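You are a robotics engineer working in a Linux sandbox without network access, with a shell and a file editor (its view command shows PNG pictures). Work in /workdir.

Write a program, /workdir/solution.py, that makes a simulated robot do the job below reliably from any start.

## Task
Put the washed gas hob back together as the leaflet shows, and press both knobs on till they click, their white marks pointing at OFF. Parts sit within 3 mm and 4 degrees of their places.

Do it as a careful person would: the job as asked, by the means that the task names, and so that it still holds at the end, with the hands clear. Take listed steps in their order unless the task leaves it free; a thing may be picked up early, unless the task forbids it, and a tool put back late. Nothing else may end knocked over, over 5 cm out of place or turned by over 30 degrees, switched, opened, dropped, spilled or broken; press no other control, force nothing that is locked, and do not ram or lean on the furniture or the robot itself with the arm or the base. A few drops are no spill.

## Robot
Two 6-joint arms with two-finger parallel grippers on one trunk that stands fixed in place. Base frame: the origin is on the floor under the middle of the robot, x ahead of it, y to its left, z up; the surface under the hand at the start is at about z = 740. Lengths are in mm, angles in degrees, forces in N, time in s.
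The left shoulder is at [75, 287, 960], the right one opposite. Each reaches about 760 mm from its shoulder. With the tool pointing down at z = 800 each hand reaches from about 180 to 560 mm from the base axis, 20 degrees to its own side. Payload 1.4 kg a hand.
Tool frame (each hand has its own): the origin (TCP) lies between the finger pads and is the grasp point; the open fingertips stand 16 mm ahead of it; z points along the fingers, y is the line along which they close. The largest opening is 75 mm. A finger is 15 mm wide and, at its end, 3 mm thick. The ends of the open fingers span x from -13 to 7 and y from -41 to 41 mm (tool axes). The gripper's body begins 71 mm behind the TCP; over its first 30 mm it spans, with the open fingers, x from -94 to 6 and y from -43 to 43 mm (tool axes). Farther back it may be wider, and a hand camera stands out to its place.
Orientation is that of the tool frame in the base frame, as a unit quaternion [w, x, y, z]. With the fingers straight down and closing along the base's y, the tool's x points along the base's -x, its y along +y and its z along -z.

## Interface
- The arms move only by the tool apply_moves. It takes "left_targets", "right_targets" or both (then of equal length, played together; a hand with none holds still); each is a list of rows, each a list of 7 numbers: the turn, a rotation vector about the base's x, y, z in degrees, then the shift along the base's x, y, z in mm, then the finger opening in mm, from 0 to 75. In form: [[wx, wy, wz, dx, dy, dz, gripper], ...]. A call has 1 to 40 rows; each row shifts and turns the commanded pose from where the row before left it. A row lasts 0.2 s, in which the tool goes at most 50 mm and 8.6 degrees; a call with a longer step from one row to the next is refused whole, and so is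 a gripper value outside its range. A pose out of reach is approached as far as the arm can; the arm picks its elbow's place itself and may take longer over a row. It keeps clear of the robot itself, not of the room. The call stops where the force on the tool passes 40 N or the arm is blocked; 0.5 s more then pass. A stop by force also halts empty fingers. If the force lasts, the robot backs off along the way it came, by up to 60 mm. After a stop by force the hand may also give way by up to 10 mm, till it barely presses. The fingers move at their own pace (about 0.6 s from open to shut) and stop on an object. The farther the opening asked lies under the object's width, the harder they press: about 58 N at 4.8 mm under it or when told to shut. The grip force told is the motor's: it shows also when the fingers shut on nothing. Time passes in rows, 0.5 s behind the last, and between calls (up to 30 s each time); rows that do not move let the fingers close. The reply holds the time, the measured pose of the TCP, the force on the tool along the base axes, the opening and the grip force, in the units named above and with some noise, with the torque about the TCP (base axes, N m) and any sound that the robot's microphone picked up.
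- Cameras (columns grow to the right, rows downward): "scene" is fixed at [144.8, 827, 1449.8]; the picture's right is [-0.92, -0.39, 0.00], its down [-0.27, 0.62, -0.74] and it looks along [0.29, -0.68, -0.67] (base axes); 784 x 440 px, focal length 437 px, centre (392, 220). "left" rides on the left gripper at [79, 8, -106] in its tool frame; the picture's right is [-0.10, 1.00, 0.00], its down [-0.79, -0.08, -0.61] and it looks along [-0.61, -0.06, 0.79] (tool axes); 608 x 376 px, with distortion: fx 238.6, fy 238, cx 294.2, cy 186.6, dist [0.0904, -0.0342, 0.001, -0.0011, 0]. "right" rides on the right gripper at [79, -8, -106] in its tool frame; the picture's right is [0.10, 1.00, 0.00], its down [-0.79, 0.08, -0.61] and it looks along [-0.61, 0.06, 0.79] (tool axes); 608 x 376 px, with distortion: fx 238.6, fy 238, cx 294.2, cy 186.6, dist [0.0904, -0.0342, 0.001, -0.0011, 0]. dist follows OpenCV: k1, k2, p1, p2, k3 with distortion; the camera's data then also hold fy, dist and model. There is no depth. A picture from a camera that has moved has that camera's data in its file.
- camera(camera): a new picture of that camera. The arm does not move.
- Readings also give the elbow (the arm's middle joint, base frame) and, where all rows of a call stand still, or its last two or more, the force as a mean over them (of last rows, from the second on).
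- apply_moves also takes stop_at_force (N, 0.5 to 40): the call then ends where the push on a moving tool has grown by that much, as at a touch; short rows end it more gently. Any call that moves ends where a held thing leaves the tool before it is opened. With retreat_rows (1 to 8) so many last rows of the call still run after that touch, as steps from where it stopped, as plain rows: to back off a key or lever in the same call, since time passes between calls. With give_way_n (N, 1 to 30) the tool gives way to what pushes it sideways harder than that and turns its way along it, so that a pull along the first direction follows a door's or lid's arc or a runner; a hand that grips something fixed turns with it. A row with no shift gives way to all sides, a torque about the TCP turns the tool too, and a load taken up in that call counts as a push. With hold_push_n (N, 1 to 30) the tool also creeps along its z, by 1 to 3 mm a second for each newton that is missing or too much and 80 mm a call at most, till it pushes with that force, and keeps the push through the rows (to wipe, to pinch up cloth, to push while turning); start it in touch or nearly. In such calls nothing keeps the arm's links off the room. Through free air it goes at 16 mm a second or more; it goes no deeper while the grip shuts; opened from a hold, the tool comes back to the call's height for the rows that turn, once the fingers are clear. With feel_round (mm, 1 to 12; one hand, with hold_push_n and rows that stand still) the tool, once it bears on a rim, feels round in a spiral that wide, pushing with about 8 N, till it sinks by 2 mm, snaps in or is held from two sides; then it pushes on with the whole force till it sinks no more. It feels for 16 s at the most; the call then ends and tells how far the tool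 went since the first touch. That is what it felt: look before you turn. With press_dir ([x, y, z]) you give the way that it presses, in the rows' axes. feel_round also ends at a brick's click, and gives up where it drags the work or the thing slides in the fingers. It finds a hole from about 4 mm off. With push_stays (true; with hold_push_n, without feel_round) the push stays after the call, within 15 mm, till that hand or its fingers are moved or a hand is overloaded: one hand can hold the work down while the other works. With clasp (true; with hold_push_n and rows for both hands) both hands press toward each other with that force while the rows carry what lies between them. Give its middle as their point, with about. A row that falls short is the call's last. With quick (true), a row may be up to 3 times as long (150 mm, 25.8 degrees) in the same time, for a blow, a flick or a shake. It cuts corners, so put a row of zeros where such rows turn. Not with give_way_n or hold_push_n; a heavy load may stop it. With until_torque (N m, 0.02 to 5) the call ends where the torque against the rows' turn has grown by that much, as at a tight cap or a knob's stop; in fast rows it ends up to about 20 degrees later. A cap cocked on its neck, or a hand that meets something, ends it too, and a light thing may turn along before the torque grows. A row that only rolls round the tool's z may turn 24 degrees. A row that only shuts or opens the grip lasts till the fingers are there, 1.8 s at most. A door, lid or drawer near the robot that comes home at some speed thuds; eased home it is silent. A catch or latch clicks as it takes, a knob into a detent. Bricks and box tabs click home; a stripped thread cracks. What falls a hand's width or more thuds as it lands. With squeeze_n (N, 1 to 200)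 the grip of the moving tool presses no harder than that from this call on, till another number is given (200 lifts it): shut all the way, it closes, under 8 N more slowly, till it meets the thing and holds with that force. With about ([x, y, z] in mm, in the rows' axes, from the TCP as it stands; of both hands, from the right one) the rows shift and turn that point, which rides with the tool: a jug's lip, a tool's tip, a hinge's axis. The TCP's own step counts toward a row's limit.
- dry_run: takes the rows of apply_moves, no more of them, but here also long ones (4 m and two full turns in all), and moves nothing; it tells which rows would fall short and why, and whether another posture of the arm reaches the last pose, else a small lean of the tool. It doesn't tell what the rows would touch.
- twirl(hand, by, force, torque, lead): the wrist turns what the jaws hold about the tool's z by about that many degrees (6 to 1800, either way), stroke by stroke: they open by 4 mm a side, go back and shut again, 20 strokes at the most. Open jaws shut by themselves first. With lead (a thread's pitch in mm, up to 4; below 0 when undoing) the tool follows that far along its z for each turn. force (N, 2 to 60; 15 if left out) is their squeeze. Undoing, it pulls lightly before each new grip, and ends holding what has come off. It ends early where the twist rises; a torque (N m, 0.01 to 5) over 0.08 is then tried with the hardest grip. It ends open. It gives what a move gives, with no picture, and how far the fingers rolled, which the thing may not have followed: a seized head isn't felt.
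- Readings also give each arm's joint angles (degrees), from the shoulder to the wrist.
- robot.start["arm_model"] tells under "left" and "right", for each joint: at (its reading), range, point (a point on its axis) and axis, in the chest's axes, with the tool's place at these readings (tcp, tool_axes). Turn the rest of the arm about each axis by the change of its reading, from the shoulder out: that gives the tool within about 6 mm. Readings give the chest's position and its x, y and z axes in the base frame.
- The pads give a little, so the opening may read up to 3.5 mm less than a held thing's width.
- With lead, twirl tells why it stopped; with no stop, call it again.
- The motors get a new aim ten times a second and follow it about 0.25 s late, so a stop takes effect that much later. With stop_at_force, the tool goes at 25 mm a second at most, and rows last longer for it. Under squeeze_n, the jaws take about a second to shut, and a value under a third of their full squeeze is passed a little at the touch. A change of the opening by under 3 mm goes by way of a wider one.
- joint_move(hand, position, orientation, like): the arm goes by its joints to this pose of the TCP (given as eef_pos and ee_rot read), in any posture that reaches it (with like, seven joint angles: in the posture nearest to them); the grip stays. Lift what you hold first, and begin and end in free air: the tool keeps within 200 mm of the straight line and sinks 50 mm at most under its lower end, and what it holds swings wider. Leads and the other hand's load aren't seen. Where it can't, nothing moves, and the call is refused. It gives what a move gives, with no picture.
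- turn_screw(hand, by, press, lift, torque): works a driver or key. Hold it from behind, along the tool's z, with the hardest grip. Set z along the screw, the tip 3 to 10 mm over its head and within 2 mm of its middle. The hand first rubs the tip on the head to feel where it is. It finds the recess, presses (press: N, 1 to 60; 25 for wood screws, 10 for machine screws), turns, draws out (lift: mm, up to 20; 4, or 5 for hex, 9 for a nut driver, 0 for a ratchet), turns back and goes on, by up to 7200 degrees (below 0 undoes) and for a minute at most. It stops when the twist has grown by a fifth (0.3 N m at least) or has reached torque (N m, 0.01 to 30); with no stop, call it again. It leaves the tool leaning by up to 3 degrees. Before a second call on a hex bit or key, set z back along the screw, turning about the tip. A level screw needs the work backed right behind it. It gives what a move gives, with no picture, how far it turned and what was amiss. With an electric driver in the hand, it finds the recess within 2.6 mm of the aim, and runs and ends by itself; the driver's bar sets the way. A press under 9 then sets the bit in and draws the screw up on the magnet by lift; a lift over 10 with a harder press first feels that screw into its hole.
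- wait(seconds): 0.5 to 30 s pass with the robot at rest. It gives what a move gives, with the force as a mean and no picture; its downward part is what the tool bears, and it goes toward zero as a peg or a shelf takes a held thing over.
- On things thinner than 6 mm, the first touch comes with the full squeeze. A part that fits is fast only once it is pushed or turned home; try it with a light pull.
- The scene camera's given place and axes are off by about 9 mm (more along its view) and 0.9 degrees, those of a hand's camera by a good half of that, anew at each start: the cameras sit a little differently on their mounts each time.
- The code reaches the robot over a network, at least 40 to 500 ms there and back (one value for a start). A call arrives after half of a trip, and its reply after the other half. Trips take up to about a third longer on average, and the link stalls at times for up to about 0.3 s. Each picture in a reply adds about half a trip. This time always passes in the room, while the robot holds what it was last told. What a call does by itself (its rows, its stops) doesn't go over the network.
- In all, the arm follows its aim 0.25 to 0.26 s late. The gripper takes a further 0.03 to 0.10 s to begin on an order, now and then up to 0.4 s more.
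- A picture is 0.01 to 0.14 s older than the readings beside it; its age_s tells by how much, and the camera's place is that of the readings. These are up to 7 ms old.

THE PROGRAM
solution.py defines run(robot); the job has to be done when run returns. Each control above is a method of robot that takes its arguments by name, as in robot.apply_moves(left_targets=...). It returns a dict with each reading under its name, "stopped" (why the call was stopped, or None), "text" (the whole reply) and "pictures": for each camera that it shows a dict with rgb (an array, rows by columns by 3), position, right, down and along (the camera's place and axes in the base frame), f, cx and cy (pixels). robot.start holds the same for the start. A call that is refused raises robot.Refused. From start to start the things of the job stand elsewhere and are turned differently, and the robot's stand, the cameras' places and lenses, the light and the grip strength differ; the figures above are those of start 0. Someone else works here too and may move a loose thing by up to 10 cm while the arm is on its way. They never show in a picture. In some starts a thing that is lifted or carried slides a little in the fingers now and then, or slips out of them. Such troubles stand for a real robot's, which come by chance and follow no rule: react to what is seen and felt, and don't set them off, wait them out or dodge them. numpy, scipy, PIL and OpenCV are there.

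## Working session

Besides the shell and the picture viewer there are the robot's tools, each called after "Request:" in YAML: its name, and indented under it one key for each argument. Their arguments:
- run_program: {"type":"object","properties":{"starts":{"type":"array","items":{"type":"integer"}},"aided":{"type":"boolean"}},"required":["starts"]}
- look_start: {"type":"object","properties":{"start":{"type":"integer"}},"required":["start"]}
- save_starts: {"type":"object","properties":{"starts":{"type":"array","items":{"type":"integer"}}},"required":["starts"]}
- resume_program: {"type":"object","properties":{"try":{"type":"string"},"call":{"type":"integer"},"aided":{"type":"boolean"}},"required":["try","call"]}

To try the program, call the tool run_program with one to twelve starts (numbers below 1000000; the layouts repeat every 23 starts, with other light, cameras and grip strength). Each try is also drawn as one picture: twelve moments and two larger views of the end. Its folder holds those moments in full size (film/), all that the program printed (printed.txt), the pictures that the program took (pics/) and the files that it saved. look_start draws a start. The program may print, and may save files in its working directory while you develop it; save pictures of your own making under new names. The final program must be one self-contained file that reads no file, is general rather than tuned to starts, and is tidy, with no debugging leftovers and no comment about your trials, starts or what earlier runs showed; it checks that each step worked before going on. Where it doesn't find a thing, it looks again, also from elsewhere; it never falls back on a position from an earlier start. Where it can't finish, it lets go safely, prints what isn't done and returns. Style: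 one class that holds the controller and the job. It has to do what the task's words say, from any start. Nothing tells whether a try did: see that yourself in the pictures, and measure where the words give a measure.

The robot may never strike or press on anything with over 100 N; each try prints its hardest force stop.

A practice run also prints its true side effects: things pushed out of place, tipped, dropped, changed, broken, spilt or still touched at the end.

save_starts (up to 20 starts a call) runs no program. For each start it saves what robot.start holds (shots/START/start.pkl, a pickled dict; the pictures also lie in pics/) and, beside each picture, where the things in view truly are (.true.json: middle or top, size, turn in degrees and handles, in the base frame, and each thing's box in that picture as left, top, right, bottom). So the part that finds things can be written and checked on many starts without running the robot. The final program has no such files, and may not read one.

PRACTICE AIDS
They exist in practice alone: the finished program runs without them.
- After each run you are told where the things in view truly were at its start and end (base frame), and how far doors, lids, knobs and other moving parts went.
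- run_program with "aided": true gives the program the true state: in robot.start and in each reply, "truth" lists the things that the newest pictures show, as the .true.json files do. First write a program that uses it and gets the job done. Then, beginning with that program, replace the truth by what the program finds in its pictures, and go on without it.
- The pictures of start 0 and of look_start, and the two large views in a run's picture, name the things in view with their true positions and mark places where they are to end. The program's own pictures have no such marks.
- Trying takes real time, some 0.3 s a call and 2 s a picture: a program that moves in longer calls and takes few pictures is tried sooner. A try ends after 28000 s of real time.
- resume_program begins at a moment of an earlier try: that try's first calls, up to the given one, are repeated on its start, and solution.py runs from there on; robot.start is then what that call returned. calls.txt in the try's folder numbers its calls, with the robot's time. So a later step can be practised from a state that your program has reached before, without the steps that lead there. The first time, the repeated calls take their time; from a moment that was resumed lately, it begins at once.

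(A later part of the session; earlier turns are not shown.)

```bash
cd /workdir; ls; wc -l dev/*.py
```

```text
dev
pics
runs
shots
solution.py
start0
   138 dev/arm.py
    12 dev/build.py
   122 dev/debug.py
     7 dev/ed.py
    36 dev/fitfinger.py
    11 dev/fitfinger2.py
    56 dev/fithob.py
    11 dev/fithob2.py
    32 dev/fitknob.py
   368 dev/geo.py
   912 dev/job.py
   757 dev/job_before12.py
   886 dev/job_pre_tidy.py
    30 dev/kin.py
    49 dev/kincal.py
    36 dev/kincal2.py
   114 dev/models.py
    16 dev/mont.py
    24 dev/off.py
    40 dev/parts.py
    36 dev/plans.py
  1277 dev/solution_v1.py
  1321 dev/solution_v2.py
  1366 dev/solution_v3.py
  1533 dev/solution_v4.py
    21 dev/survtest.py
    53 dev/util.py
  9264 total
```

```bash
cd /workdir; cat dev/job.py
```

```text
from arm import *
from models import *
# ---------------------------------------------------------------- the controller and the job

BEARINGS = np.arange(0, 360, 10)
TILTS = (-26, -19, -12, -5, 3, 11, 20, 27, 34, 40, 45, 50, 55, 60)
FREE_SIGHT = unit(np.array([0, -.36, 1]))       # a line of sight that the fingers leave free
LYING_FLAT, LYING_ANYHOW = spread((5, 5, 1.5), (.7, .7, 8)), spread((5, 5, 3), (6, 6, 8))
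SLID_ON_TABLE = spread((15, 15, 1), (.3, .3, 8))
STILL = np.radians([.04, .06, .08, .08, .1, .25])       # joint steps too small to bother with
RUN_UP = np.radians(.9)         # a joint sticks and jumps over shorter ways than this
MOST_BIAS = np.radians([.6, 1.2, 1.5, 1.8, 1, 1])
SHOULDER = np.eye(6)[1]
RELAY_COST = 4.0
HOB_END = 159           # how far from its middle a hand takes hold of the hob
KNOB_REACH = 595        # from a shoulder, for a hand that has to come down behind the pan supports
MOUNT_GUESSES = [(x, y, z) for x, y in ((0, 0), (6, 0), (-6, 0), (0, 6), (0, -6)) for z in range(-24, 25, 8)]

# What each arm looks at first: a point (outward, away, up from the hob's middle), distance, swing and tilt.
SURVEY = [(20, 0, 0, 270, -25, 25), (70, -20, 0, 230, 25, 35), (40, -40, 0, 260, 0, 10),
          (110, -200, -50, 310, 0, 5), (340, -180, -50, 310, 0, 5), (330, 50, -50, 310, -15, 15)]


def clearest(finds):
    return max(finds, key=lambda found: found.quality)


class HobAssembly:
    """Puts the hob together. A step that goes wrong raises RuntimeError, and its part is tried anew."""

    def __init__(self, robot):
        self.robot = robot
        self.arms = [self.new_arm("left", 1), self.new_arm("right", -1)]
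        self.hob = None         # the hob's pose; all other poses are measured against it
        self.front = None       # the same, turned so that its y points away from the robot
        self.home = None        # that pose as it was at first
        self.hob_moved = False  # whether the hob's pose is only guessed, since a hand has moved it
        self.wall = -BODY_SIDE - 10     # the wall on the right is no nearer than the robot's plate and the parts allow
        self.parts = []
        self.spots = []         # places on the table where a part has lain
        self.lost_at = None     # where a part was last known to be before it went missing
        self.tried = []         # grasps already tried on the part in work
        self.clicked = False    # whether the last thing heard of a knob was that it took hold

    def new_arm(self, name, side):
        arm = SimpleNamespace(name=name, side=side, shoulder=np.array([60.0, 300 * side, 960]), opening=75, load=None,
                              calibration=EXPECTED.copy(), doubt=np.diag(DOUBT ** 2), sightings=0, finger_sightings=0,
                              play=np.zeros(6), bias=np.radians([0, -.14, 0, -.07, 0, 0]), parked=False, astray=False)
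        arm.q = self.joints_in(self.robot.start, arm)
        arm.command = forward(0, arm.q)
        arm.width = self.robot.start[name + "_gripper_width"]
        arm.last_look = forward(arm.shoulder, arm.q)
        arm.mount = inv(arm.last_look) @ camera_pose(self.robot.start["pictures"][name])
        return arm

    # ------------------------------------------------------------ moving

    @staticmethod
    def joints_in(reply, arm):
        """The arm's joint angles in a reply, sharpened by the finer reading of the tool's position."""
        a = reply[arm.name + "_joint angles"]
        q = np.radians([-arm.side * a[0], a[1], a[3], a[4], arm.side * (a[5] - 90), arm.side * a[6]])
        miss = apply(inv(forward(arm.shoulder, q)), reply[arm.name + "_eef_pos"])
        return q + np.linalg.pinv(jacobian(lambda angles: forward(0, angles), q)[:3], .1) @ miss

    @staticmethod
    def note_joints(arm, q):
        arm.play, arm.q = np.clip(arm.play + (q - arm.q) / PLAY_WIDTH, -1, 1), q

    def tool(self, arm):
        return true_tool(arm, arm.q, arm.calibration)

    def send(self, arm, aims):
        """Leads the arm's command through these joint angles, a row each, in steps as the robot will round them."""
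        rows = []
        for aim in aims:
            goal = forward(0, aim)
            turn, shift = np.degrees(rotvec(goal[:3, :3] @ arm.command[:3, :3].T)), (goal - arm.command)[:3, 3]
            pieces = int(max(np.linalg.norm(turn) / 8, np.linalg.norm(shift) / 45)) + 1
            turn, shift = (turn / pieces).round(2), (shift / pieces).round(1)
            axes = rot(np.radians(pieces * turn)) @ arm.command[:3, :3]
            arm.command = pose(arm.command[:3, 3] + pieces * shift, axes)
            rows += [[*turn.tolist(), *shift.tolist(), float(arm.opening)]] * pieces
        for first in range(0, len(rows), 40):
            trouble = self.heed(arm, self.robot.apply_moves(**{arm.name + "_targets": rows[first:first + 40]}))
            if trouble:
                raise RuntimeError(f"the {arm.name} arm was stopped: {trouble}")
            if arm.load is not None and not self.is_gripped(arm, arm.load):
                raise RuntimeError(f"the {arm.load.kind.name} has slipped out of the fingers")

    def heed(self, arm, reply):
        """Takes the readings from a move's reply, and tells why the move fell short, if it did."""
        self.listen(reply)
        self.note_joints(arm, self.joints_in(reply, arm))
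        arm.posture, arm.width = reply[arm.name + "_joint angles"], reply[arm.name + "_gripper_width"]
        arm.parked = False
        trouble = reply["stopped"] or next((key for key in reply if "hand out of reach" in key), None)
        if trouble:
            arm.command, arm.astray = forward(0, arm.q), True
        return trouble

    def rebase(self, arm):
        """After a stop the arm's command is only roughly known; this commands its present pose outright."""
        arm.command, arm.astray = forward(0, arm.q), False
        turn = np.roll(Rotation.from_matrix(arm.command[:3, :3]).as_quat(), 1)
        self.heed(arm, self.robot.joint_move(hand=arm.name, position=(arm.shoulder + arm.command[:3, 3]).tolist(),
                                             orientation=turn.tolist(), like=list(map(float, arm.posture))))

    def listen(self, reply):
        sounds = str(reply.get("heard"))
        if "snap" in sounds or "pop" in sounds:
            self.clicked = sounds.rfind("snap") > sounds.rfind("pop")
        return reply

    def relax(self, arm, push=0.0):
        """Eases the aims to where the joints are, so that the hand presses down with no more than so many newtons."""
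        self.send(arm, np.linspace(inverse(0, arm.command), arm.q + arm.bias + push * yielding(arm.q, PAD), 8))

    def set_fingers(self, arm, opening):
        arm.opening = opening
        self.heed(arm, self.robot.apply_moves(**{arm.name + "_targets": [[0, 0, 0, 0, 0, 0, float(opening)]] * 2}))

    @staticmethod
    def bearing(arm, q):
        """The aim that holds the joints at these angles, with the load that the hand bears."""
        return q + arm.bias - (0 if arm.load is None else arm.load.kind.weight * yielding(q, arm.grip[:3, 3]))

    def drive(self, arm, waypoints, pace=24, free=True):
        """Moves by the joints through the waypoints, each aimed ahead by its friction, its play and its bias.

        In free air, what a joint misses at the end corrects its bias.
        """
        if arm.astray:
            self.rebase(arm)
        aims = []
        for goal in waypoints:
            sense = np.sign(goal - arm.q) * (np.abs(goal - arm.q) > STILL)
            step = np.abs(sense) * (goal - arm.q - arm.calibration[PLAY] * (sense - arm.play))
            way = [forward(0, arm.q + share * step) for share in np.linspace(0, 1, 7)]
            count = int(6 * max(max(np.linalg.norm(d[:3]) / pace, np.linalg.norm(d[3:]) / np.radians(pace / 5.5))
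                                for d in map(offset, way, way[1:]))) + 1 + 2 * sense.any()
            first, last = (self.bearing(arm, q) + sense * friction_lag(q) for q in (arm.q, arm.q + step))
            aims += [first + (last - first) * (1 - np.cos(np.pi * k / count)) / 2 for k in range(1, count + 1)]
            self.note_joints(arm, arm.q + step)
        end = arm.q
        self.send(arm, aims + aims[-1:])
        if free and np.linalg.norm((forward(0, end) - forward(0, arm.q))[:3, 3]) > 28:
            self.relax(arm)
            raise RuntimeError(f"the {arm.name} hand is held up on its way")
        if free:
            arm.bias = np.clip(arm.bias + .4 * (end - arm.q) * (np.abs(step) > RUN_UP / 2), -MOST_BIAS, MOST_BIAS)

    def trim(self, arm, frame, shift, turn=None):
        """Shifts a frame on the tool a little sideways, and turns it, by the wrist, which is finer than the arm."""
        rates, step = rates_of(arm, frame), np.zeros(6)
        if turn is None:
            step[3:5] = np.linalg.solve(rates[:2, 3:5], shift)
        else:
            step[3:] = np.linalg.solve(rates[[0, 1, 5], 3:], [*shift, np.radians(turn)])
        step *= np.abs(step) > STILL
        run_up = np.sign(step) * np.maximum(np.abs(step), RUN_UP)
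        self.drive(arm, [arm.q + step - run_up, arm.q + step], pace=8)

    def rise(self, arm, height):
        self.drive(arm, [self.reachable(arm, lifted(self.tool(arm), height))], pace=8)

    def reachable(self, arm, tool):
        """Joint angles for this pose, or for one drawn back toward the shoulder as far as the arm needs."""
        back = unit((arm.shoulder - tool[:3, 3]) * [1, 1, 0])
        for distance in range(0, 400, 4):
            q = joints_for(arm, pose(back * distance) @ tool)
            if q[2] > JOINT_LOW[2] + np.radians(6):
                break
        return np.clip(q, JOINT_LOW + np.radians(3), JOINT_HIGH - np.radians(3))

    def travel(self, arm, goal):
        """Goes up, across and down to a pose, no higher than needed to keep clear of everything."""
        for other in self.arms:
            if other is not arm and not other.parked and self.hob is not None:
                self.park(other)
        self.cross(arm, goal)

    def cross(self, arm, goal):
        start, ways = self.tool(arm), []
        for height in np.arange(min(start[2, 3], goal[2, 3]), max(start[2, 3], goal[2, 3], 1000) + 1, 12):
            a, b = (self.reachable(arm, lifted(p, max(height - p[2, 3], 0))) for p in (start, goal))
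            tools = [true_tool(arm, a + share * (b - a), arm.calibration) for share in np.linspace(0, 1, 25)]
            gaps = self.clearance(arm, tools, max(arm.width, arm.opening), walls=False)
            ways.append(((np.maximum(28 - gaps, 0) ** 2).sum(), a, b))
            if gaps.min() > 28:
                break
        _, a, b = min(ways, key=lambda way: way[0])
        self.drive(arm, [a, b, self.reachable(arm, goal)], pace=24 if arm.load is None else 18)

    def park(self, arm):
        middle = 0 if self.hob is None else self.hob[1, 3] / 2
        self.cross(arm, pose((220, max(middle + 380 * arm.side, self.wall + 110), 1020), facing(20 * arm.side, 15)))
        arm.parked = True

    def clearance(self, arm, tools, opening, gripped=None, walls=True):
        """For each pose of the tool, the gap between the hand with its load and all else but the part to be gripped."""
        tools, balls = np.array(tools), hand_balls(arm, opening)
        if self.hob is None:
            return np.full(len(tools), np.inf)
        if arm.load is not None:
            points = apply(arm.grip, arm.load.kind.model.points[::5])
            balls = np.vstack([balls, np.c_[points, np.zeros(len(points))]])
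        q = np.array([joints_for(arm, tool) for tool in tools])
        balls = np.tile(np.vstack([balls, np.zeros(4)]), (len(q), 1, 1))
        balls[:, -1] = [wrist_ball(angles) for angles in q]
        p, own = (np.einsum("nij,nkj->nki", t[:, :3, :3], balls[..., :3]) + t[:, None, :3, 3]
                  for t in (tools, np.array([forward(arm.shoulder, angles) for angles in q])))
        x, y, z = np.moveaxis(apply(inv(self.front), p), -1, 0)
        if gripped is not None:
            z[:, :12] += 14     # fingertips are meant to come close to what the part lies on
        things = [apply(self.hob, HOB.points[HOB.points[:, 2] > 8])]
        things += [apply(part.place, part.kind.model.points) for part in self.parts
                   if part is not gripped and part is not arm.load]
        hob = np.linalg.norm(np.maximum([np.abs(x) - HOB_HALF[0], np.abs(y) - HOB_HALF[1], z], 0), axis=0)
        body = np.linalg.norm(np.maximum([own[..., 0] - BODY_FRONT, own[..., 2] - BODY_TOP], 0), axis=0)
        leaflet = np.maximum(.87 * (HOB_HALF[1] - y) + .5 * (z + PLATE_HEIGHT), np.abs(x) - 270)
        gaps = [z + PLATE_HEIGHT, hob, body, leaflet, cKDTree(np.vstack(things)).query(p, distance_upper_bound=80)[0]]
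        gaps += [p[..., 1] - self.wall, 660 - np.abs(x)] * walls
        return (np.min(gaps, axis=0) - balls[..., 3]).min(1)

    def strain(self, arm, tools, point, opening, gripped=None):
        """What speaks against each pose: joints near their limits, things near the hand, the point out of sight."""
        q = np.array([joints_for(arm, lifted(tool, 15)) for tool in tools])
        room, gap = room_in_joints(q), np.zeros(len(q))
        if (room > 8).any():
            gap[room > 8] = self.clearance(arm, np.array(tools)[room > 8], opening, gripped)
        x, _, z, _ = (np.array(tools) @ arm.mount[:, 3] + [0, 0, 30, 0]).T
        sight = x + (point[0] - 30 - x) * np.maximum(z - BODY_TOP, 0) / np.maximum(z - point[2], 1)
        cost = (np.maximum([(30 - room) / 12, (16 - gap) / 6, (BODY_FRONT + 10 - sight) / 6], 0) ** 2).sum(0)
        cost += 20 * (gap < 1) + ((q[:, [0, 4, 5]] / [1.5, .8, 1.5]) ** 2).sum(1)
        return np.where((room > 8) & (gap > -3), cost, np.inf)

    # ------------------------------------------------------------ seeing

    def look(self, arm):
        """Takes a picture with the hand's camera and calibrates the arm on what it shows of the hob."""
        picture = self.listen(self.robot.camera(camera=arm.name))["pictures"][arm.name]
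        view, tool = develop(picture), camera_pose(picture) @ inv(arm.mount)
        view.arm, view.q = arm, inverse(arm.shoulder, tool)
        moved = offset(arm.last_look, tool)
        fade = np.ones(len(DOUBT))
        fade[LOCAL] = .85 * np.exp(-np.linalg.norm(moved[:3]) / 80 - np.linalg.norm(moved[3:]) / .3)
        arm.calibration, arm.last_look = arm.calibration * fade, tool
        arm.doubt = arm.doubt * np.outer(fade, fade) + np.diag(DOUBT ** 2 * (1 - fade ** 2))
        self.place_camera(view)
        if arm.finger_sightings < 5 and arm.width > 70:
            self.calibrate_on_fingers(view)
        if self.hob_moved:
            self.track_hob(view)
        else:
            self.calibrate_on_hob(view)
        return view

    @staticmethod
    def camera_at(view, x):
        return true_tool(view.arm, view.q, x) @ nudged(view.arm.mount, x[MOUNT])

    def place_camera(self, view):
        arm = view.arm
< truncated lines 265-612 >
...ce
            if np.linalg.norm(change[:3, 3]) > 20 or abs(yaw_of(change)) > 12:
                raise RuntimeError(f"the {kind.name} lies elsewhere than planned")
            return seen

        def hover():
            arm.opening = kind.opening
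            self.travel(arm, grasp(over + 28))

        over = kind.height - kind.tip
        hover()
        if not follow(self.look(arm), 25):
            follow(self.look_at(arm, part.place[:3, 3], 260), 25)
            hover()
        self.drive(arm, [self.reachable(arm, grasp(over + 10))], pace=8)
        self.drive(arm, [self.reachable(arm, grasp())], pace=8)
        for step in range(5):
            follow(self.look(arm), 10)
            miss = (self.tool(arm) - grasp())[:3, 3]
            if abs(miss[2]) > 1.3 + .3 * step or np.hypot(*miss[:2]) > 4:
                self.drive(arm, [self.reachable(arm, grasp(12)), self.reachable(arm, grasp())], pace=8)
            elif np.hypot(*miss[:2]) > 2 + .3 * step:
                self.trim(arm, pose(PAD), -miss[:2])
            else:
                break
        self.set_fingers(arm, 0)
        if not self.is_gripped(arm, part):
            self.forget(part)
            raise RuntimeError(f"the fingers closed to {arm.width} mm on the {kind.name}")
        arm.load, arm.grip = part, inv(self.tool(arm)) @ part.place
        arm.grip[1, 3] = (inv(grasp()) @ part.place)[1, 3]
        arm.first_grip, arm.best_quality = arm.grip, .9
        if part.flat:
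            self.spots.append((kind.radius, part.place))
        self.rise(arm, 25)
        self.track_load(self.look(arm))

    def holding(self, arm, target, height):
        """The joint angles that put the held part so high over its target."""
        return self.reachable(arm, lifted(target, height) @ inv(arm.grip))

    def height_over(self, arm, target):
        return (self.tool(arm) @ arm.grip - target)[2, 3]

    def line_up(self, arm, mouth):
        """Poises the held part a little over this pose, so that the shoulder alone will lower it there."""
        kind = arm.load.kind
        for step in range(8):
            self.track_load(self.look(arm))
            held, sinking = self.tool(arm) @ arm.grip, rates_of(arm, arm.grip)[:3, 1]
            height = self.height_over(arm, mouth)
            miss = (held - mouth)[:2, 3] - sinking[:2] * height / sinking[2]
            turn = wrap(yaw_of(mouth) - yaw_of(held)) if kind.period else None
            error = np.hypot(*miss) + abs(np.radians(turn or 0)) * kind.radius
            if error > 4 or not 3 < height < 13 or lean_of(held) > 3.5:
                poised = self.holding(arm, mouth, 0) + SHOULDER * 8 / sinking[2]
                self.drive(arm, [self.holding(arm, mouth, 20)] * int(height < 16) + [poised], pace=8)
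            elif error > .7 + .1 * step:
                self.trim(arm, arm.grip, -miss, turn)
            else:
                break

    def lower(self, arm, target, mouth=None):
        """Lowers the held part, by the shoulder alone till it is in its seat's mouth, then straight till it rests."""
        height, entered = self.height_over(arm, target), arm.q
        if mouth is not None:
            height, entered = mouth - 3, arm.q + SHOULDER * (mouth - 3 - height) / rates_of(arm, arm.grip)[2, 1]
        for _ in range(4):
            way = self.holding(arm, target, max(height - 12, -6)) - self.holding(arm, target, height)
            self.drive(arm, [entered, entered + way], pace=4, free=False)
            before, height, entered = height, self.height_over(arm, target), arm.q
            if height < 1 or before - height < 2:
                break

    def press_home(self, arm):
        """Presses the held knob straight down, harder and harder, until it clicks."""
        rest, give = arm.q + arm.bias, yielding(arm.q, arm.grip[:3, 3])
        for force in range(7, 26, 3):
            if not self.clicked:
                self.send(arm, [rest + give * (force - less) for less in (2, 1, 0, 0, 0)])
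        return self.clicked

    def lay_down(self, arm, spot):
        """Lays the held part on a flat spot."""
        self.travel(arm, lifted(spot, 25) @ inv(arm.grip))
        self.track_load(self.look(arm))
        self.drive(arm, [self.holding(arm, spot, 8)], pace=8)
        self.lower(arm, spot)
        self.track_load(self.look(arm))
        arm.load.flat = True
        self.release(arm)

    def insert(self, arm, seat):
        """Puts the held part into its seat. Where it lands on the rim, the next try makes up for the miss."""
        kind = arm.load.kind
        mouth = lifted(seat, kind.engage)
        self.travel(arm, lifted(mouth, 25) @ inv(arm.grip))
        for _ in range(5):
            self.line_up(arm, mouth)
            self.lower(arm, seat, kind.engage)
            self.track_load(self.look(arm))
            miss = (self.tool(arm) @ arm.grip - seat)[:3, 3]
            if (miss[2] < 3 or self.clicked) and (kind.model is not KNOB or self.press_home(arm)):
                arm.load.flat = False
                return self.release(arm)
            mouth[:2, 3] -= miss[:2] * min(.6, 1 / np.hypot(*miss[:2]))
            self.drive(arm, [self.holding(arm, mouth, 20)], pace=8)
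        raise RuntimeError(f"the {kind.name} does not go down into its place")

    def release(self, arm):
        part = arm.load
        self.relax(arm, 3 * self.clicked)       # a knob that has clicked must not be tugged at
        part.place, arm.load = self.tool(arm) @ arm.grip, None
        self.set_fingers(arm, min(part.kind.width + 14, 75))
        self.rise(arm, part.kind.height - part.kind.tip + 25)

    def measure_in_seat(self, view, part, seat):
        """Measures a part at its seat. Gives the quality of the find, and whether it puts the part amiss."""
        kind, others, place = part.kind, self.scenery(view, but=part), inv(view.camera) @ seat
        snug = self.examine(view, kind, place, others, spread(.7, 1), (3, 2, 2), known=True)
        starts = [inv(view.camera) @ part.place] + [place @ pose(yaw=turn) for turn in (-10, 10) * (kind.period == 360)]
        loose = clearest(self.examine(view, kind, place, others, LYING_ANYHOW, (8, 5, 3, 2, 2), start, known=True)
                         for start in starts)
        found = loose if loose.quality > max(snug.quality + .12, .45) else snug
        part.place, miss = view.camera @ found.place, offset(place, found.place)
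        return found.quality, np.linalg.norm(miss[:3]) > 2.6 or np.degrees(np.linalg.norm(miss[3:])) > 3.3

    def is_seated(self, arm, part, seat):
        """Whether the part that went down into its seat still looks right; in doubt, a second view decides."""
        quality, amiss = self.measure_in_seat(self.look(arm), part, seat)
        if amiss or quality < .45:
            view = self.look_at(arm, seat[:3, 3], 220)
            amiss = self.measure_in_seat(view, part, seat)[1] if view else amiss
        return not amiss

    def recover(self, arm):
        """After a mishap: lays down what the hand still holds, and takes the open hand up."""
        part = arm.load
        if part is not None and self.is_gripped(arm, part):
            spots = [place for radius, place in self.spots if radius >= part.kind.radius]
            try:
                self.rise(arm, 30)
                self.lay_down(arm, part.place if part.flat else spots[-1])
            finally:
                if arm.load is not None:
                    self.release(arm)
        elif not arm.parked:
            if part is not None:
                part.place, arm.load = self.tool(arm) @ arm.grip, None
                self.forget(part)
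            self.set_fingers(arm, max(arm.opening, min(arm.width + 14, 75)))
            self.rise(arm, 40)

    # ------------------------------------------------------------ a hob whose spindles are out of reach

    def draw_near(self):
        """Tells whether the spindles are in reach. If not, lays a part aside or, with all clear, pulls the hob."""
        spindles = [apply(self.home @ inv(self.front) @ self.hob, (*at, 0)) for at in SPINDLES]
        way = max(min(np.hypot(*(at - arm.shoulder)[:2]) for arm in self.arms) for at in spindles) - KNOB_REACH
        if way < 15:
            return True
        goal = self.home @ pose((0, -way - 15, 0))

        def in_the_way(place):
            x, y = apply(inv(goal), place[:3, 3])[:2]
            return abs(x) < HOB_HALF[0] + 60 and -y < HOB_HALF[1] + 120

        self.spots = [(radius, place) for radius, place in self.spots if not in_the_way(place)]
        for kind, index in STEPS[-4:]:
            part = self.part_for(kind, index)
            if in_the_way(part.place):
                self.lay_aside(part, self.hob @ kind.seats[index])
                return False
        return self.walk_hob(goal, -1)

    def lay_aside(self, part, seat):
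        """Takes a part to the free spot that is nearest to its seat; a wide spot has room for two."""
        spots = [pose(place[:3, 3] + shift * (radius > 50) * self.front[:3, 1], yaw=yaw_of(part.place))
                 for radius, place in self.spots for shift in (-35, 35)]
        spots = [spot for spot in spots if self.is_free(part.kind, spot, share=1.5)]
        if not spots:
            raise RuntimeError(f"there is no room to lay the {part.kind.name} aside")
        self.relay(part, self.plan(part, min(spots, key=lambda spot: np.linalg.norm((spot - seat)[:3, 3]))))

    def walk_hob(self, goal, sense):
        """Tells whether the hob has come to this pose. If not, pulls (sense -1) or pushes (1) the end that lags."""
        def lag(arm):
            return sense * (apply(inv(self.front) @ goal, (-HOB_END * arm.side, 0, 0)))[1]

        for arm in self.arms:
            if self.hob_moved:
                self.look_at(arm, self.hob[:3, 3], 300, 0, 20)
        if self.hob_moved:
            raise RuntimeError("the hob is not where it was moved to")
        arm = max(self.arms, key=lag)
        if lag(arm) < 18:
            return True
        if sense < 0:
            socket = min(apply(self.hob, np.c_[SOCKETS, np.zeros(8)]), key=lambda at: np.linalg.norm(at - arm.shoulder))
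            touch = grasp_pose(SimpleNamespace(tip=-1), socket, yaw_of(self.front) + 90, 55, (2, 0, 0))
            off, arm.opening = np.array([0, 0, 15]), 36
        else:       # with the hand on its side, nothing but the fingertips meets the hob
            touch = self.front @ pose((-HOB_END * arm.side, -HOB_HALF[1] - 7, -27), facing(90, 55))
            touch = touch @ pose((0, 0, -FINGERTIP), yaw=90 * arm.side)
            off, arm.opening = -15 * self.front[:3, 1], 3
        self.travel(arm, pose(2 * off) @ touch)
        for share in (1, 0):
            self.look(arm)
            self.drive(arm, [self.reachable(arm, pose(share * off) @ touch)], pace=8)
        if sense < 0:
            self.set_fingers(arm, 0)
            if not 12 < arm.width < 21:
                raise RuntimeError(f"the fingers closed to {arm.width} mm on the hob's socket")
        self.shove(arm, sense, min(lag(arm), 75))
        self.set_fingers(arm, 36 if sense < 0 else 3)
        self.drive(arm, [self.reachable(arm, pose(2.5 * off) @ self.tool(arm))], pace=8)
        self.look_at(arm, self.hob[:3, 3], 300, 0, 20)
        return False

    def shove(self, arm, sense, way):
        """Slides one end of the hob with the hand that touches it, leaning on harder until it yields."""
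        start, heading, force, moved = self.tool(arm), sense * self.front[:3, 1], 4, np.zeros(3)
        pivot, effort = self.front @ pose((HOB_HALF[0] * arm.side, 0, 0)), heading + [0, 0, .5 if sense < 0 else -.05]
        self.hob_moved = True
        while moved @ heading < way - 3 and abs(moved[2]) < 17 and force < 21:      # pushing fingertips creep upward
            q = self.reachable(arm, pose(moved * [1, 1, 0] + 8 * heading) @ start)
            self.send(arm, np.linspace(inverse(0, arm.command), q + arm.bias + force * yielding(q, PAD, effort), 5))
            step = (self.tool(arm) - start)[:3, 3] - moved
            moved, force = moved + step, force + 2 * (step @ heading < 4)
            turn = np.degrees(step @ self.front[:3, 1] / (HOB_HALF[0] + HOB_END))
            self.move_hob(pivot @ pose(yaw=-arm.side * turn) @ inv(pivot))
        self.relax(arm)

    # ------------------------------------------------------------ the job

    def part_for(self, kind, index):
        """The loose part that is meant for this seat."""
        if self.missing(kind):
            self.search(kind, self.lost_at)
        side = kind.seats[index][0, 3]
        return max((part for part in self.parts if part.kind is kind and part.seat is None),
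                   key=lambda part: (not part.flat, side * apply(inv(self.hob), part.place[:3, 3])[0]))

    def relay(self, part, plan):
        self.pick(part, plan)
        self.lay_down(plan.arm, plan.target)
        self.tried = []
        self.track(self.look(plan.arm), part)

    def advance(self, kind, index):
        """Carries a part one leg toward its seat, and tells whether it is then seated."""
        part = self.part_for(kind, index)
        plan, self.clicked = self.plan(part, self.hob @ kind.seats[index]), False
        if plan.final:
            self.pick(part, plan)
            self.insert(plan.arm, plan.target)
            if self.is_seated(plan.arm, part, plan.target) and (kind.model is not KNOB or self.clicked):
                part.seat = index
        else:
            self.relay(part, plan)
        return part.seat is not None

    def persist(self, step, *arguments):
        """Repeats a step until it tells that it is done, clearing up after each mishap."""
        self.tried, troubled = [], False
        for _ in range(14):
            try:
                for arm in self.arms * troubled:
                    self.recover(arm)
                troubled = False
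                if step(*arguments):
                    return True
            except (RuntimeError, self.robot.Refused) as trouble:
                print(f"Trying again: {trouble}")
                troubled = True
        return False

    def install(self, kind, index):
        if kind.model is SUPPORT and index == 0:
            self.persist(self.draw_near)
        return self.persist(self.advance, kind, index)

    def run(self):
        steps = list(STEPS)
        try:
            self.survey()
            while steps and self.install(*steps[0]):
                steps.pop(0)
            for arm in self.arms:
                self.recover(arm)
            if not self.persist(self.walk_hob, self.home, 1):
                print("The hob could not be pushed back to its place.")
            for arm in self.arms:
                self.park(arm)
        except (RuntimeError, self.robot.Refused) as trouble:
            print(f"Giving up: {trouble}")
        print("Not in place: " + ", ".join(kind.name for kind, _ in steps) if steps else "The hob is put together.")


def run(robot):
    HobAssembly(robot).run()
```

```bash
cd /workdir; sed -n 262,450p dev/job.py
```

```text
    def place_camera(self, view):
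        arm = view.arm
        view.camera, view.tool = self.camera_at(view, arm.calibration), inv(nudged(arm.mount, arm.calibration[MOUNT]))
        view.robot = [(fingers(round(arm.width * 2) / 2), view.tool), (HAND_BODY, view.tool), (BODY, inv(view.camera))]

    def scenery(self, view, but=None, hob=True):
        """The known things in a picture, with their poses in the camera."""
        arm, things = view.arm, list(view.robot)
        if hob:
            things.append((HOB, inv(view.camera) @ self.hob))
        for part in self.parts:
            if part is not but:
                place = view.tool @ arm.grip if part is arm.load else inv(view.camera) @ part.place
                things.append((part.kind.model, place))
        return things

    @staticmethod
    def expectation(arm, place_of):
        """A pose that depends on the calibration, and the information matrix of that forecast."""
        rates = jacobian(place_of, arm.calibration)
        return place_of(arm.calibration), np.linalg.inv(rates @ arm.doubt @ rates.T)

    def learn(self, view, place_of, found, trust=1.0):
        """A Kalman update of the arm's calibration by a pose found in the picture."""
        arm, x, info = view.arm, view.arm.calibration, found.info * trust
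        for _ in range(2):
            rates = jacobian(place_of, x)
            spreads = rates @ arm.doubt @ rates.T
            miss = offset(place_of(x), found.place) + rates @ (x - arm.calibration)
            x = arm.calibration + arm.doubt @ rates.T @ np.linalg.solve(spreads, miss)
        doubt = arm.doubt - arm.doubt @ rates.T @ np.linalg.solve(np.eye(6) + info @ spreads, info) @ rates @ arm.doubt
        arm.calibration, arm.doubt = x, (doubt + doubt.T) / 2
        self.place_camera(view)

    def calibrate_on_fingers(self, view):
        def tool_in_camera(x):
            return inv(nudged(view.arm.mount, x[MOUNT]))
        arm, model = view.arm, view.robot[0][0]
        place, prior = self.expectation(arm, tool_in_camera)
        if not arm.finger_sightings:
            tries = [fit(view, model, place, prior, [(HAND_BODY, start)], (16, 10, 6, 4, 3, 2), start)
                     for start in (inv(arm.mount @ pose(shift)) for shift in MOUNT_GUESSES)]
            view.tool = max(tries, key=lambda found: found.share).place
        found = fit(view, model, place, prior, [(HAND_BODY, view.tool)], (6, 4, 3, 2), view.tool)
        if found.share > .6:
            self.learn(view, tool_in_camera, found, trust=.3)
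            arm.finger_sightings += 1
        self.place_camera(view)

    def calibrate_on_hob(self, view):
        def hob_in_camera(x):
            return inv(self.camera_at(view, x)) @ self.hob
        arm, others = view.arm, self.scenery(view, hob=False)
        if self.hob is None and not self.discover_hob(view):
            return
        place, prior = self.expectation(arm, hob_in_camera)
        found = fit(view, HOB, place, prior, others, (4, 3, 2, 2) if arm.sightings > 5 else (9, 6, 4, 3, 2, 2))
        if found.share < .8 and arm.sightings < 6:
            tries = [fit(view, HOB, place, prior, others, start=guess) for guess in hob_guesses(view, others)
                     if np.linalg.norm(offset(place, guess)[3:]) < .5]
            found = max([found, *tries], key=lambda f: f.share * min(f.count, 150))
        elif found.share < .65 and found.seen > 90:
            doubt, arm.doubt = arm.doubt, arm.doubt + np.diag(SURPRISE ** 2)
            wider = fit(view, HOB, *self.expectation(arm, hob_in_camera), others, (12, 8, 5, 3, 2, 2))
            found, arm.doubt = (wider, arm.doubt) if wider.share > max(found.share + .2, .7) else (found, doubt)
        view.hob = found
        if (found.share > .55 and found.count > 25) if arm.sightings > 3 else (found.share > .77 and found.count > 200):
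            self.learn(view, hob_in_camera, found)
            arm.sightings += 1

    def discover_hob(self, view):
        tries = [fit(view, HOB, guess, spread(20, 6), view.robot) for guess in hob_guesses(view, view.robot)]
        tries = [found for found in tries if found.share > .77 and found.count > 200]
        if tries:
            seen = view.camera @ max(tries, key=lambda found: found.share).place
            self.hob = pose((*seen[:2, 3], TABLE + PLATE_HEIGHT), yaw=yaw_of(seen))
            self.front = self.hob @ pose(yaw=0 if self.hob[0, 1] > 0 else 180)
        return bool(tries)

    def track_hob(self, view):
        """Measures the hob anew after it has been moved: roughly at first, and then with its parts drawn along."""
        rough = [pose((x, y, 0), yaw=turn) for x, y in ((0, 0), (0, 12), (0, -12), (12, 0), (-12, 0))
                 for turn in range(-12, 13, 4)]
        for starts in (rough, [pose()]):
            place, others = inv(view.camera) @ self.hob, self.scenery(view, hob=False)
            found = max((fit(view, HOB, place, SLID_ON_TABLE, others, (12, 8, 5, 3, 2, 2), place @ start)
                         for start in starts), key=lambda f: f.share)
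            if found.share > .5 and found.count > 80:
                seen = view.camera @ found.place
                self.move_hob(pose((*seen[:2, 3], self.hob[2, 3]), yaw=yaw_of(seen)) @ inv(self.hob))
        self.hob_moved = found.share < .65 or found.count < 100

    def move_hob(self, change):
        change = pose(change[:3, 3], yaw=yaw_of(change))        # or rounding errors would feed on themselves
        self.hob, self.front = change @ self.hob, change @ self.front
        for part in self.parts:
            if part.seat is not None:
                part.place = change @ part.place

    def look_at(self, arm, point, distance=300, swing=0, tilt=12):
        """Takes a picture of a point from a pose that suits the arm, swung round the point by about so many degrees."""
        outward = np.degrees(np.arctan2(*(point - arm.shoulder)[1::-1]))
        choices = np.array([(a, t) for a in range(-50, 51, 10) for t in range(-16, 57, 8)])
        back = pose(-apply(arm.mount, FREE_SIGHT * distance))
        tools = [pose(point, facing(outward + a, t)) @ back for a, t in choices]
        costs = self.strain(arm, tools, point, 120) / 3 + (((choices - [swing, tilt]) / [14, 10]) ** 2).sum(1)
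        if np.isinf(costs.min()):
            return None
        arm.opening = 75
        self.travel(arm, tools[costs.argmin()])
        return self.look(arm)

    def survey(self):
        """Lets each arm find the hob and learn its own errors on it from several sides, and then finds the parts."""
        for arm in self.arms:
            self.park(arm)
        views = []
        for arm in self.arms:
            self.sight_hob(arm)
            for i, (x, y, z, distance, swing, tilt) in enumerate(SURVEY):
                view = self.look_at(arm, apply(self.front, (x * -arm.side, y, z)), distance, swing * arm.side, tilt)
                if i < 3 and arm is self.arms[0]:
                    self.anchor(arm)
                elif i >= 3:
                    views.append(view)
        self.home = self.front
        self.collect(views, KINDS)

    def sight_hob(self, arm):
        for x, y in ((560, 50), (660, 30), (460, 50), (560, -60), (560, 150), (660, -60), (460, -60)):
            point = np.array([x, y * arm.side, TABLE + PLATE_HEIGHT])
            if self.hob is None:
                self.look_at(arm, point - [40, 0, 0], 380, 15 * arm.side, 20)
            else:
                self.look_at(arm, point + (self.hob[:3, 3] - [560, 0, point[2]]), 330, 15 * arm.side, 20)
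            if arm.sightings:
                return
        raise RuntimeError("the hob is not to be seen")

    def anchor(self, arm):
        """Shifts and turns the hob's assumed pose, so that this arm's shoulder comes to stand where it is meant to."""
        base = arm.calibration[BASE]
        change = pose(arm.shoulder) @ inv(pose(arm.shoulder + [*base[:2], 0], yaw=np.degrees(base[5])))
        self.move_hob(change)
        base[:] = offset(pose(arm.shoulder), change @ nudged(pose(arm.shoulder), base))

    def examine(self, view, kind, place, others, prior=LYING_FLAT, reaches=(5, 3, 2, 2), start=None, known=False):
        """Fits a part near this pose in the camera; the result's quality is 0 where it can't be that part."""
        found = fit(view, kind.model, place, prior, others, reaches, start)
        if not kind.period:
            found.place = found.place @ pose(yaw=-yaw_of(inv(place) @ found.place))
        whole = len(visible_edges(view, kind.model, found.place, ()).points)
        found.quality = 0.0
        if known and found.count >= 10 or found.count >= 20 and colour_fits(view, kind, found.place, others):
            if kind.model is not KNOB or mark_fits(view, found.place):
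                found.quality = found.share * min(found.seen / whole / .7, 1)
        return found

    def sight(self, view, slope, kind, place, span, others):
        """Looks for a part within span of this pose in the camera, turned in any way."""
        turns = {0: [0], 90: range(-40, 50, 10), 360: range(0, 360, 45)}[kind.period]
        score, place = max((scan(view, slope, kind.model, place @ pose(yaw=turn), span) for turn in turns),
                           key=lambda result: result[0])
        if score < .25:
            return SimpleNamespace(place=place, quality=0.0)
        if kind.period == 360:
            place = max((scan(view, slope, kind.model, place @ pose(yaw=turn), 6) for turn in range(0, 360, 12)),
                        key=lambda result: result[0])[1]
        ends = (0, 180) if kind.period == 360 else (0,)
        return clearest(self.examine(view, kind, place @ pose(yaw=turn), others) for turn in ends)

    def sightings(self, view, kind, level):
        """All places on a level plane where the picture seems to show a part of this kind."""
        others = self.scenery(view, hob=level == TABLE)
        slope, eye = slopes(view, others, kind.brass), view.camera[:3, 3]
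        rows, columns = view.grey.shape
        uv = np.array([(u, v) for u in range(44, columns, 87) for v in range(40, rows - 80, 70)])
        for ray in np.c_[unbend(view, uv), np.ones(len(uv))] @ view.camera[:3, :3].T:
            at = eye + ray * (eye[2] - level) / max(-ray[2], .01)
            distance = np.linalg.norm(at - eye)
            if distance < 460:
                span = .16 * distance ** 2 / (eye[2] - level)
                found = self.sight(view, slope, kind, inv(view.camera) @ pose(at), span, others)
                place = view.camera @ found.place
                x, y = apply(inv(self.front), place[:3, 3])[:2]
                on_hob = (np.abs([x, y]) < HOB_HALF).all()
                on_table = abs(x) < 580 and y < (280 if abs(x) > 200 else 125) and not on_hob
                if (on_table and found.quality > .5) if level == TABLE else (on_hob and found.quality > .65):
```

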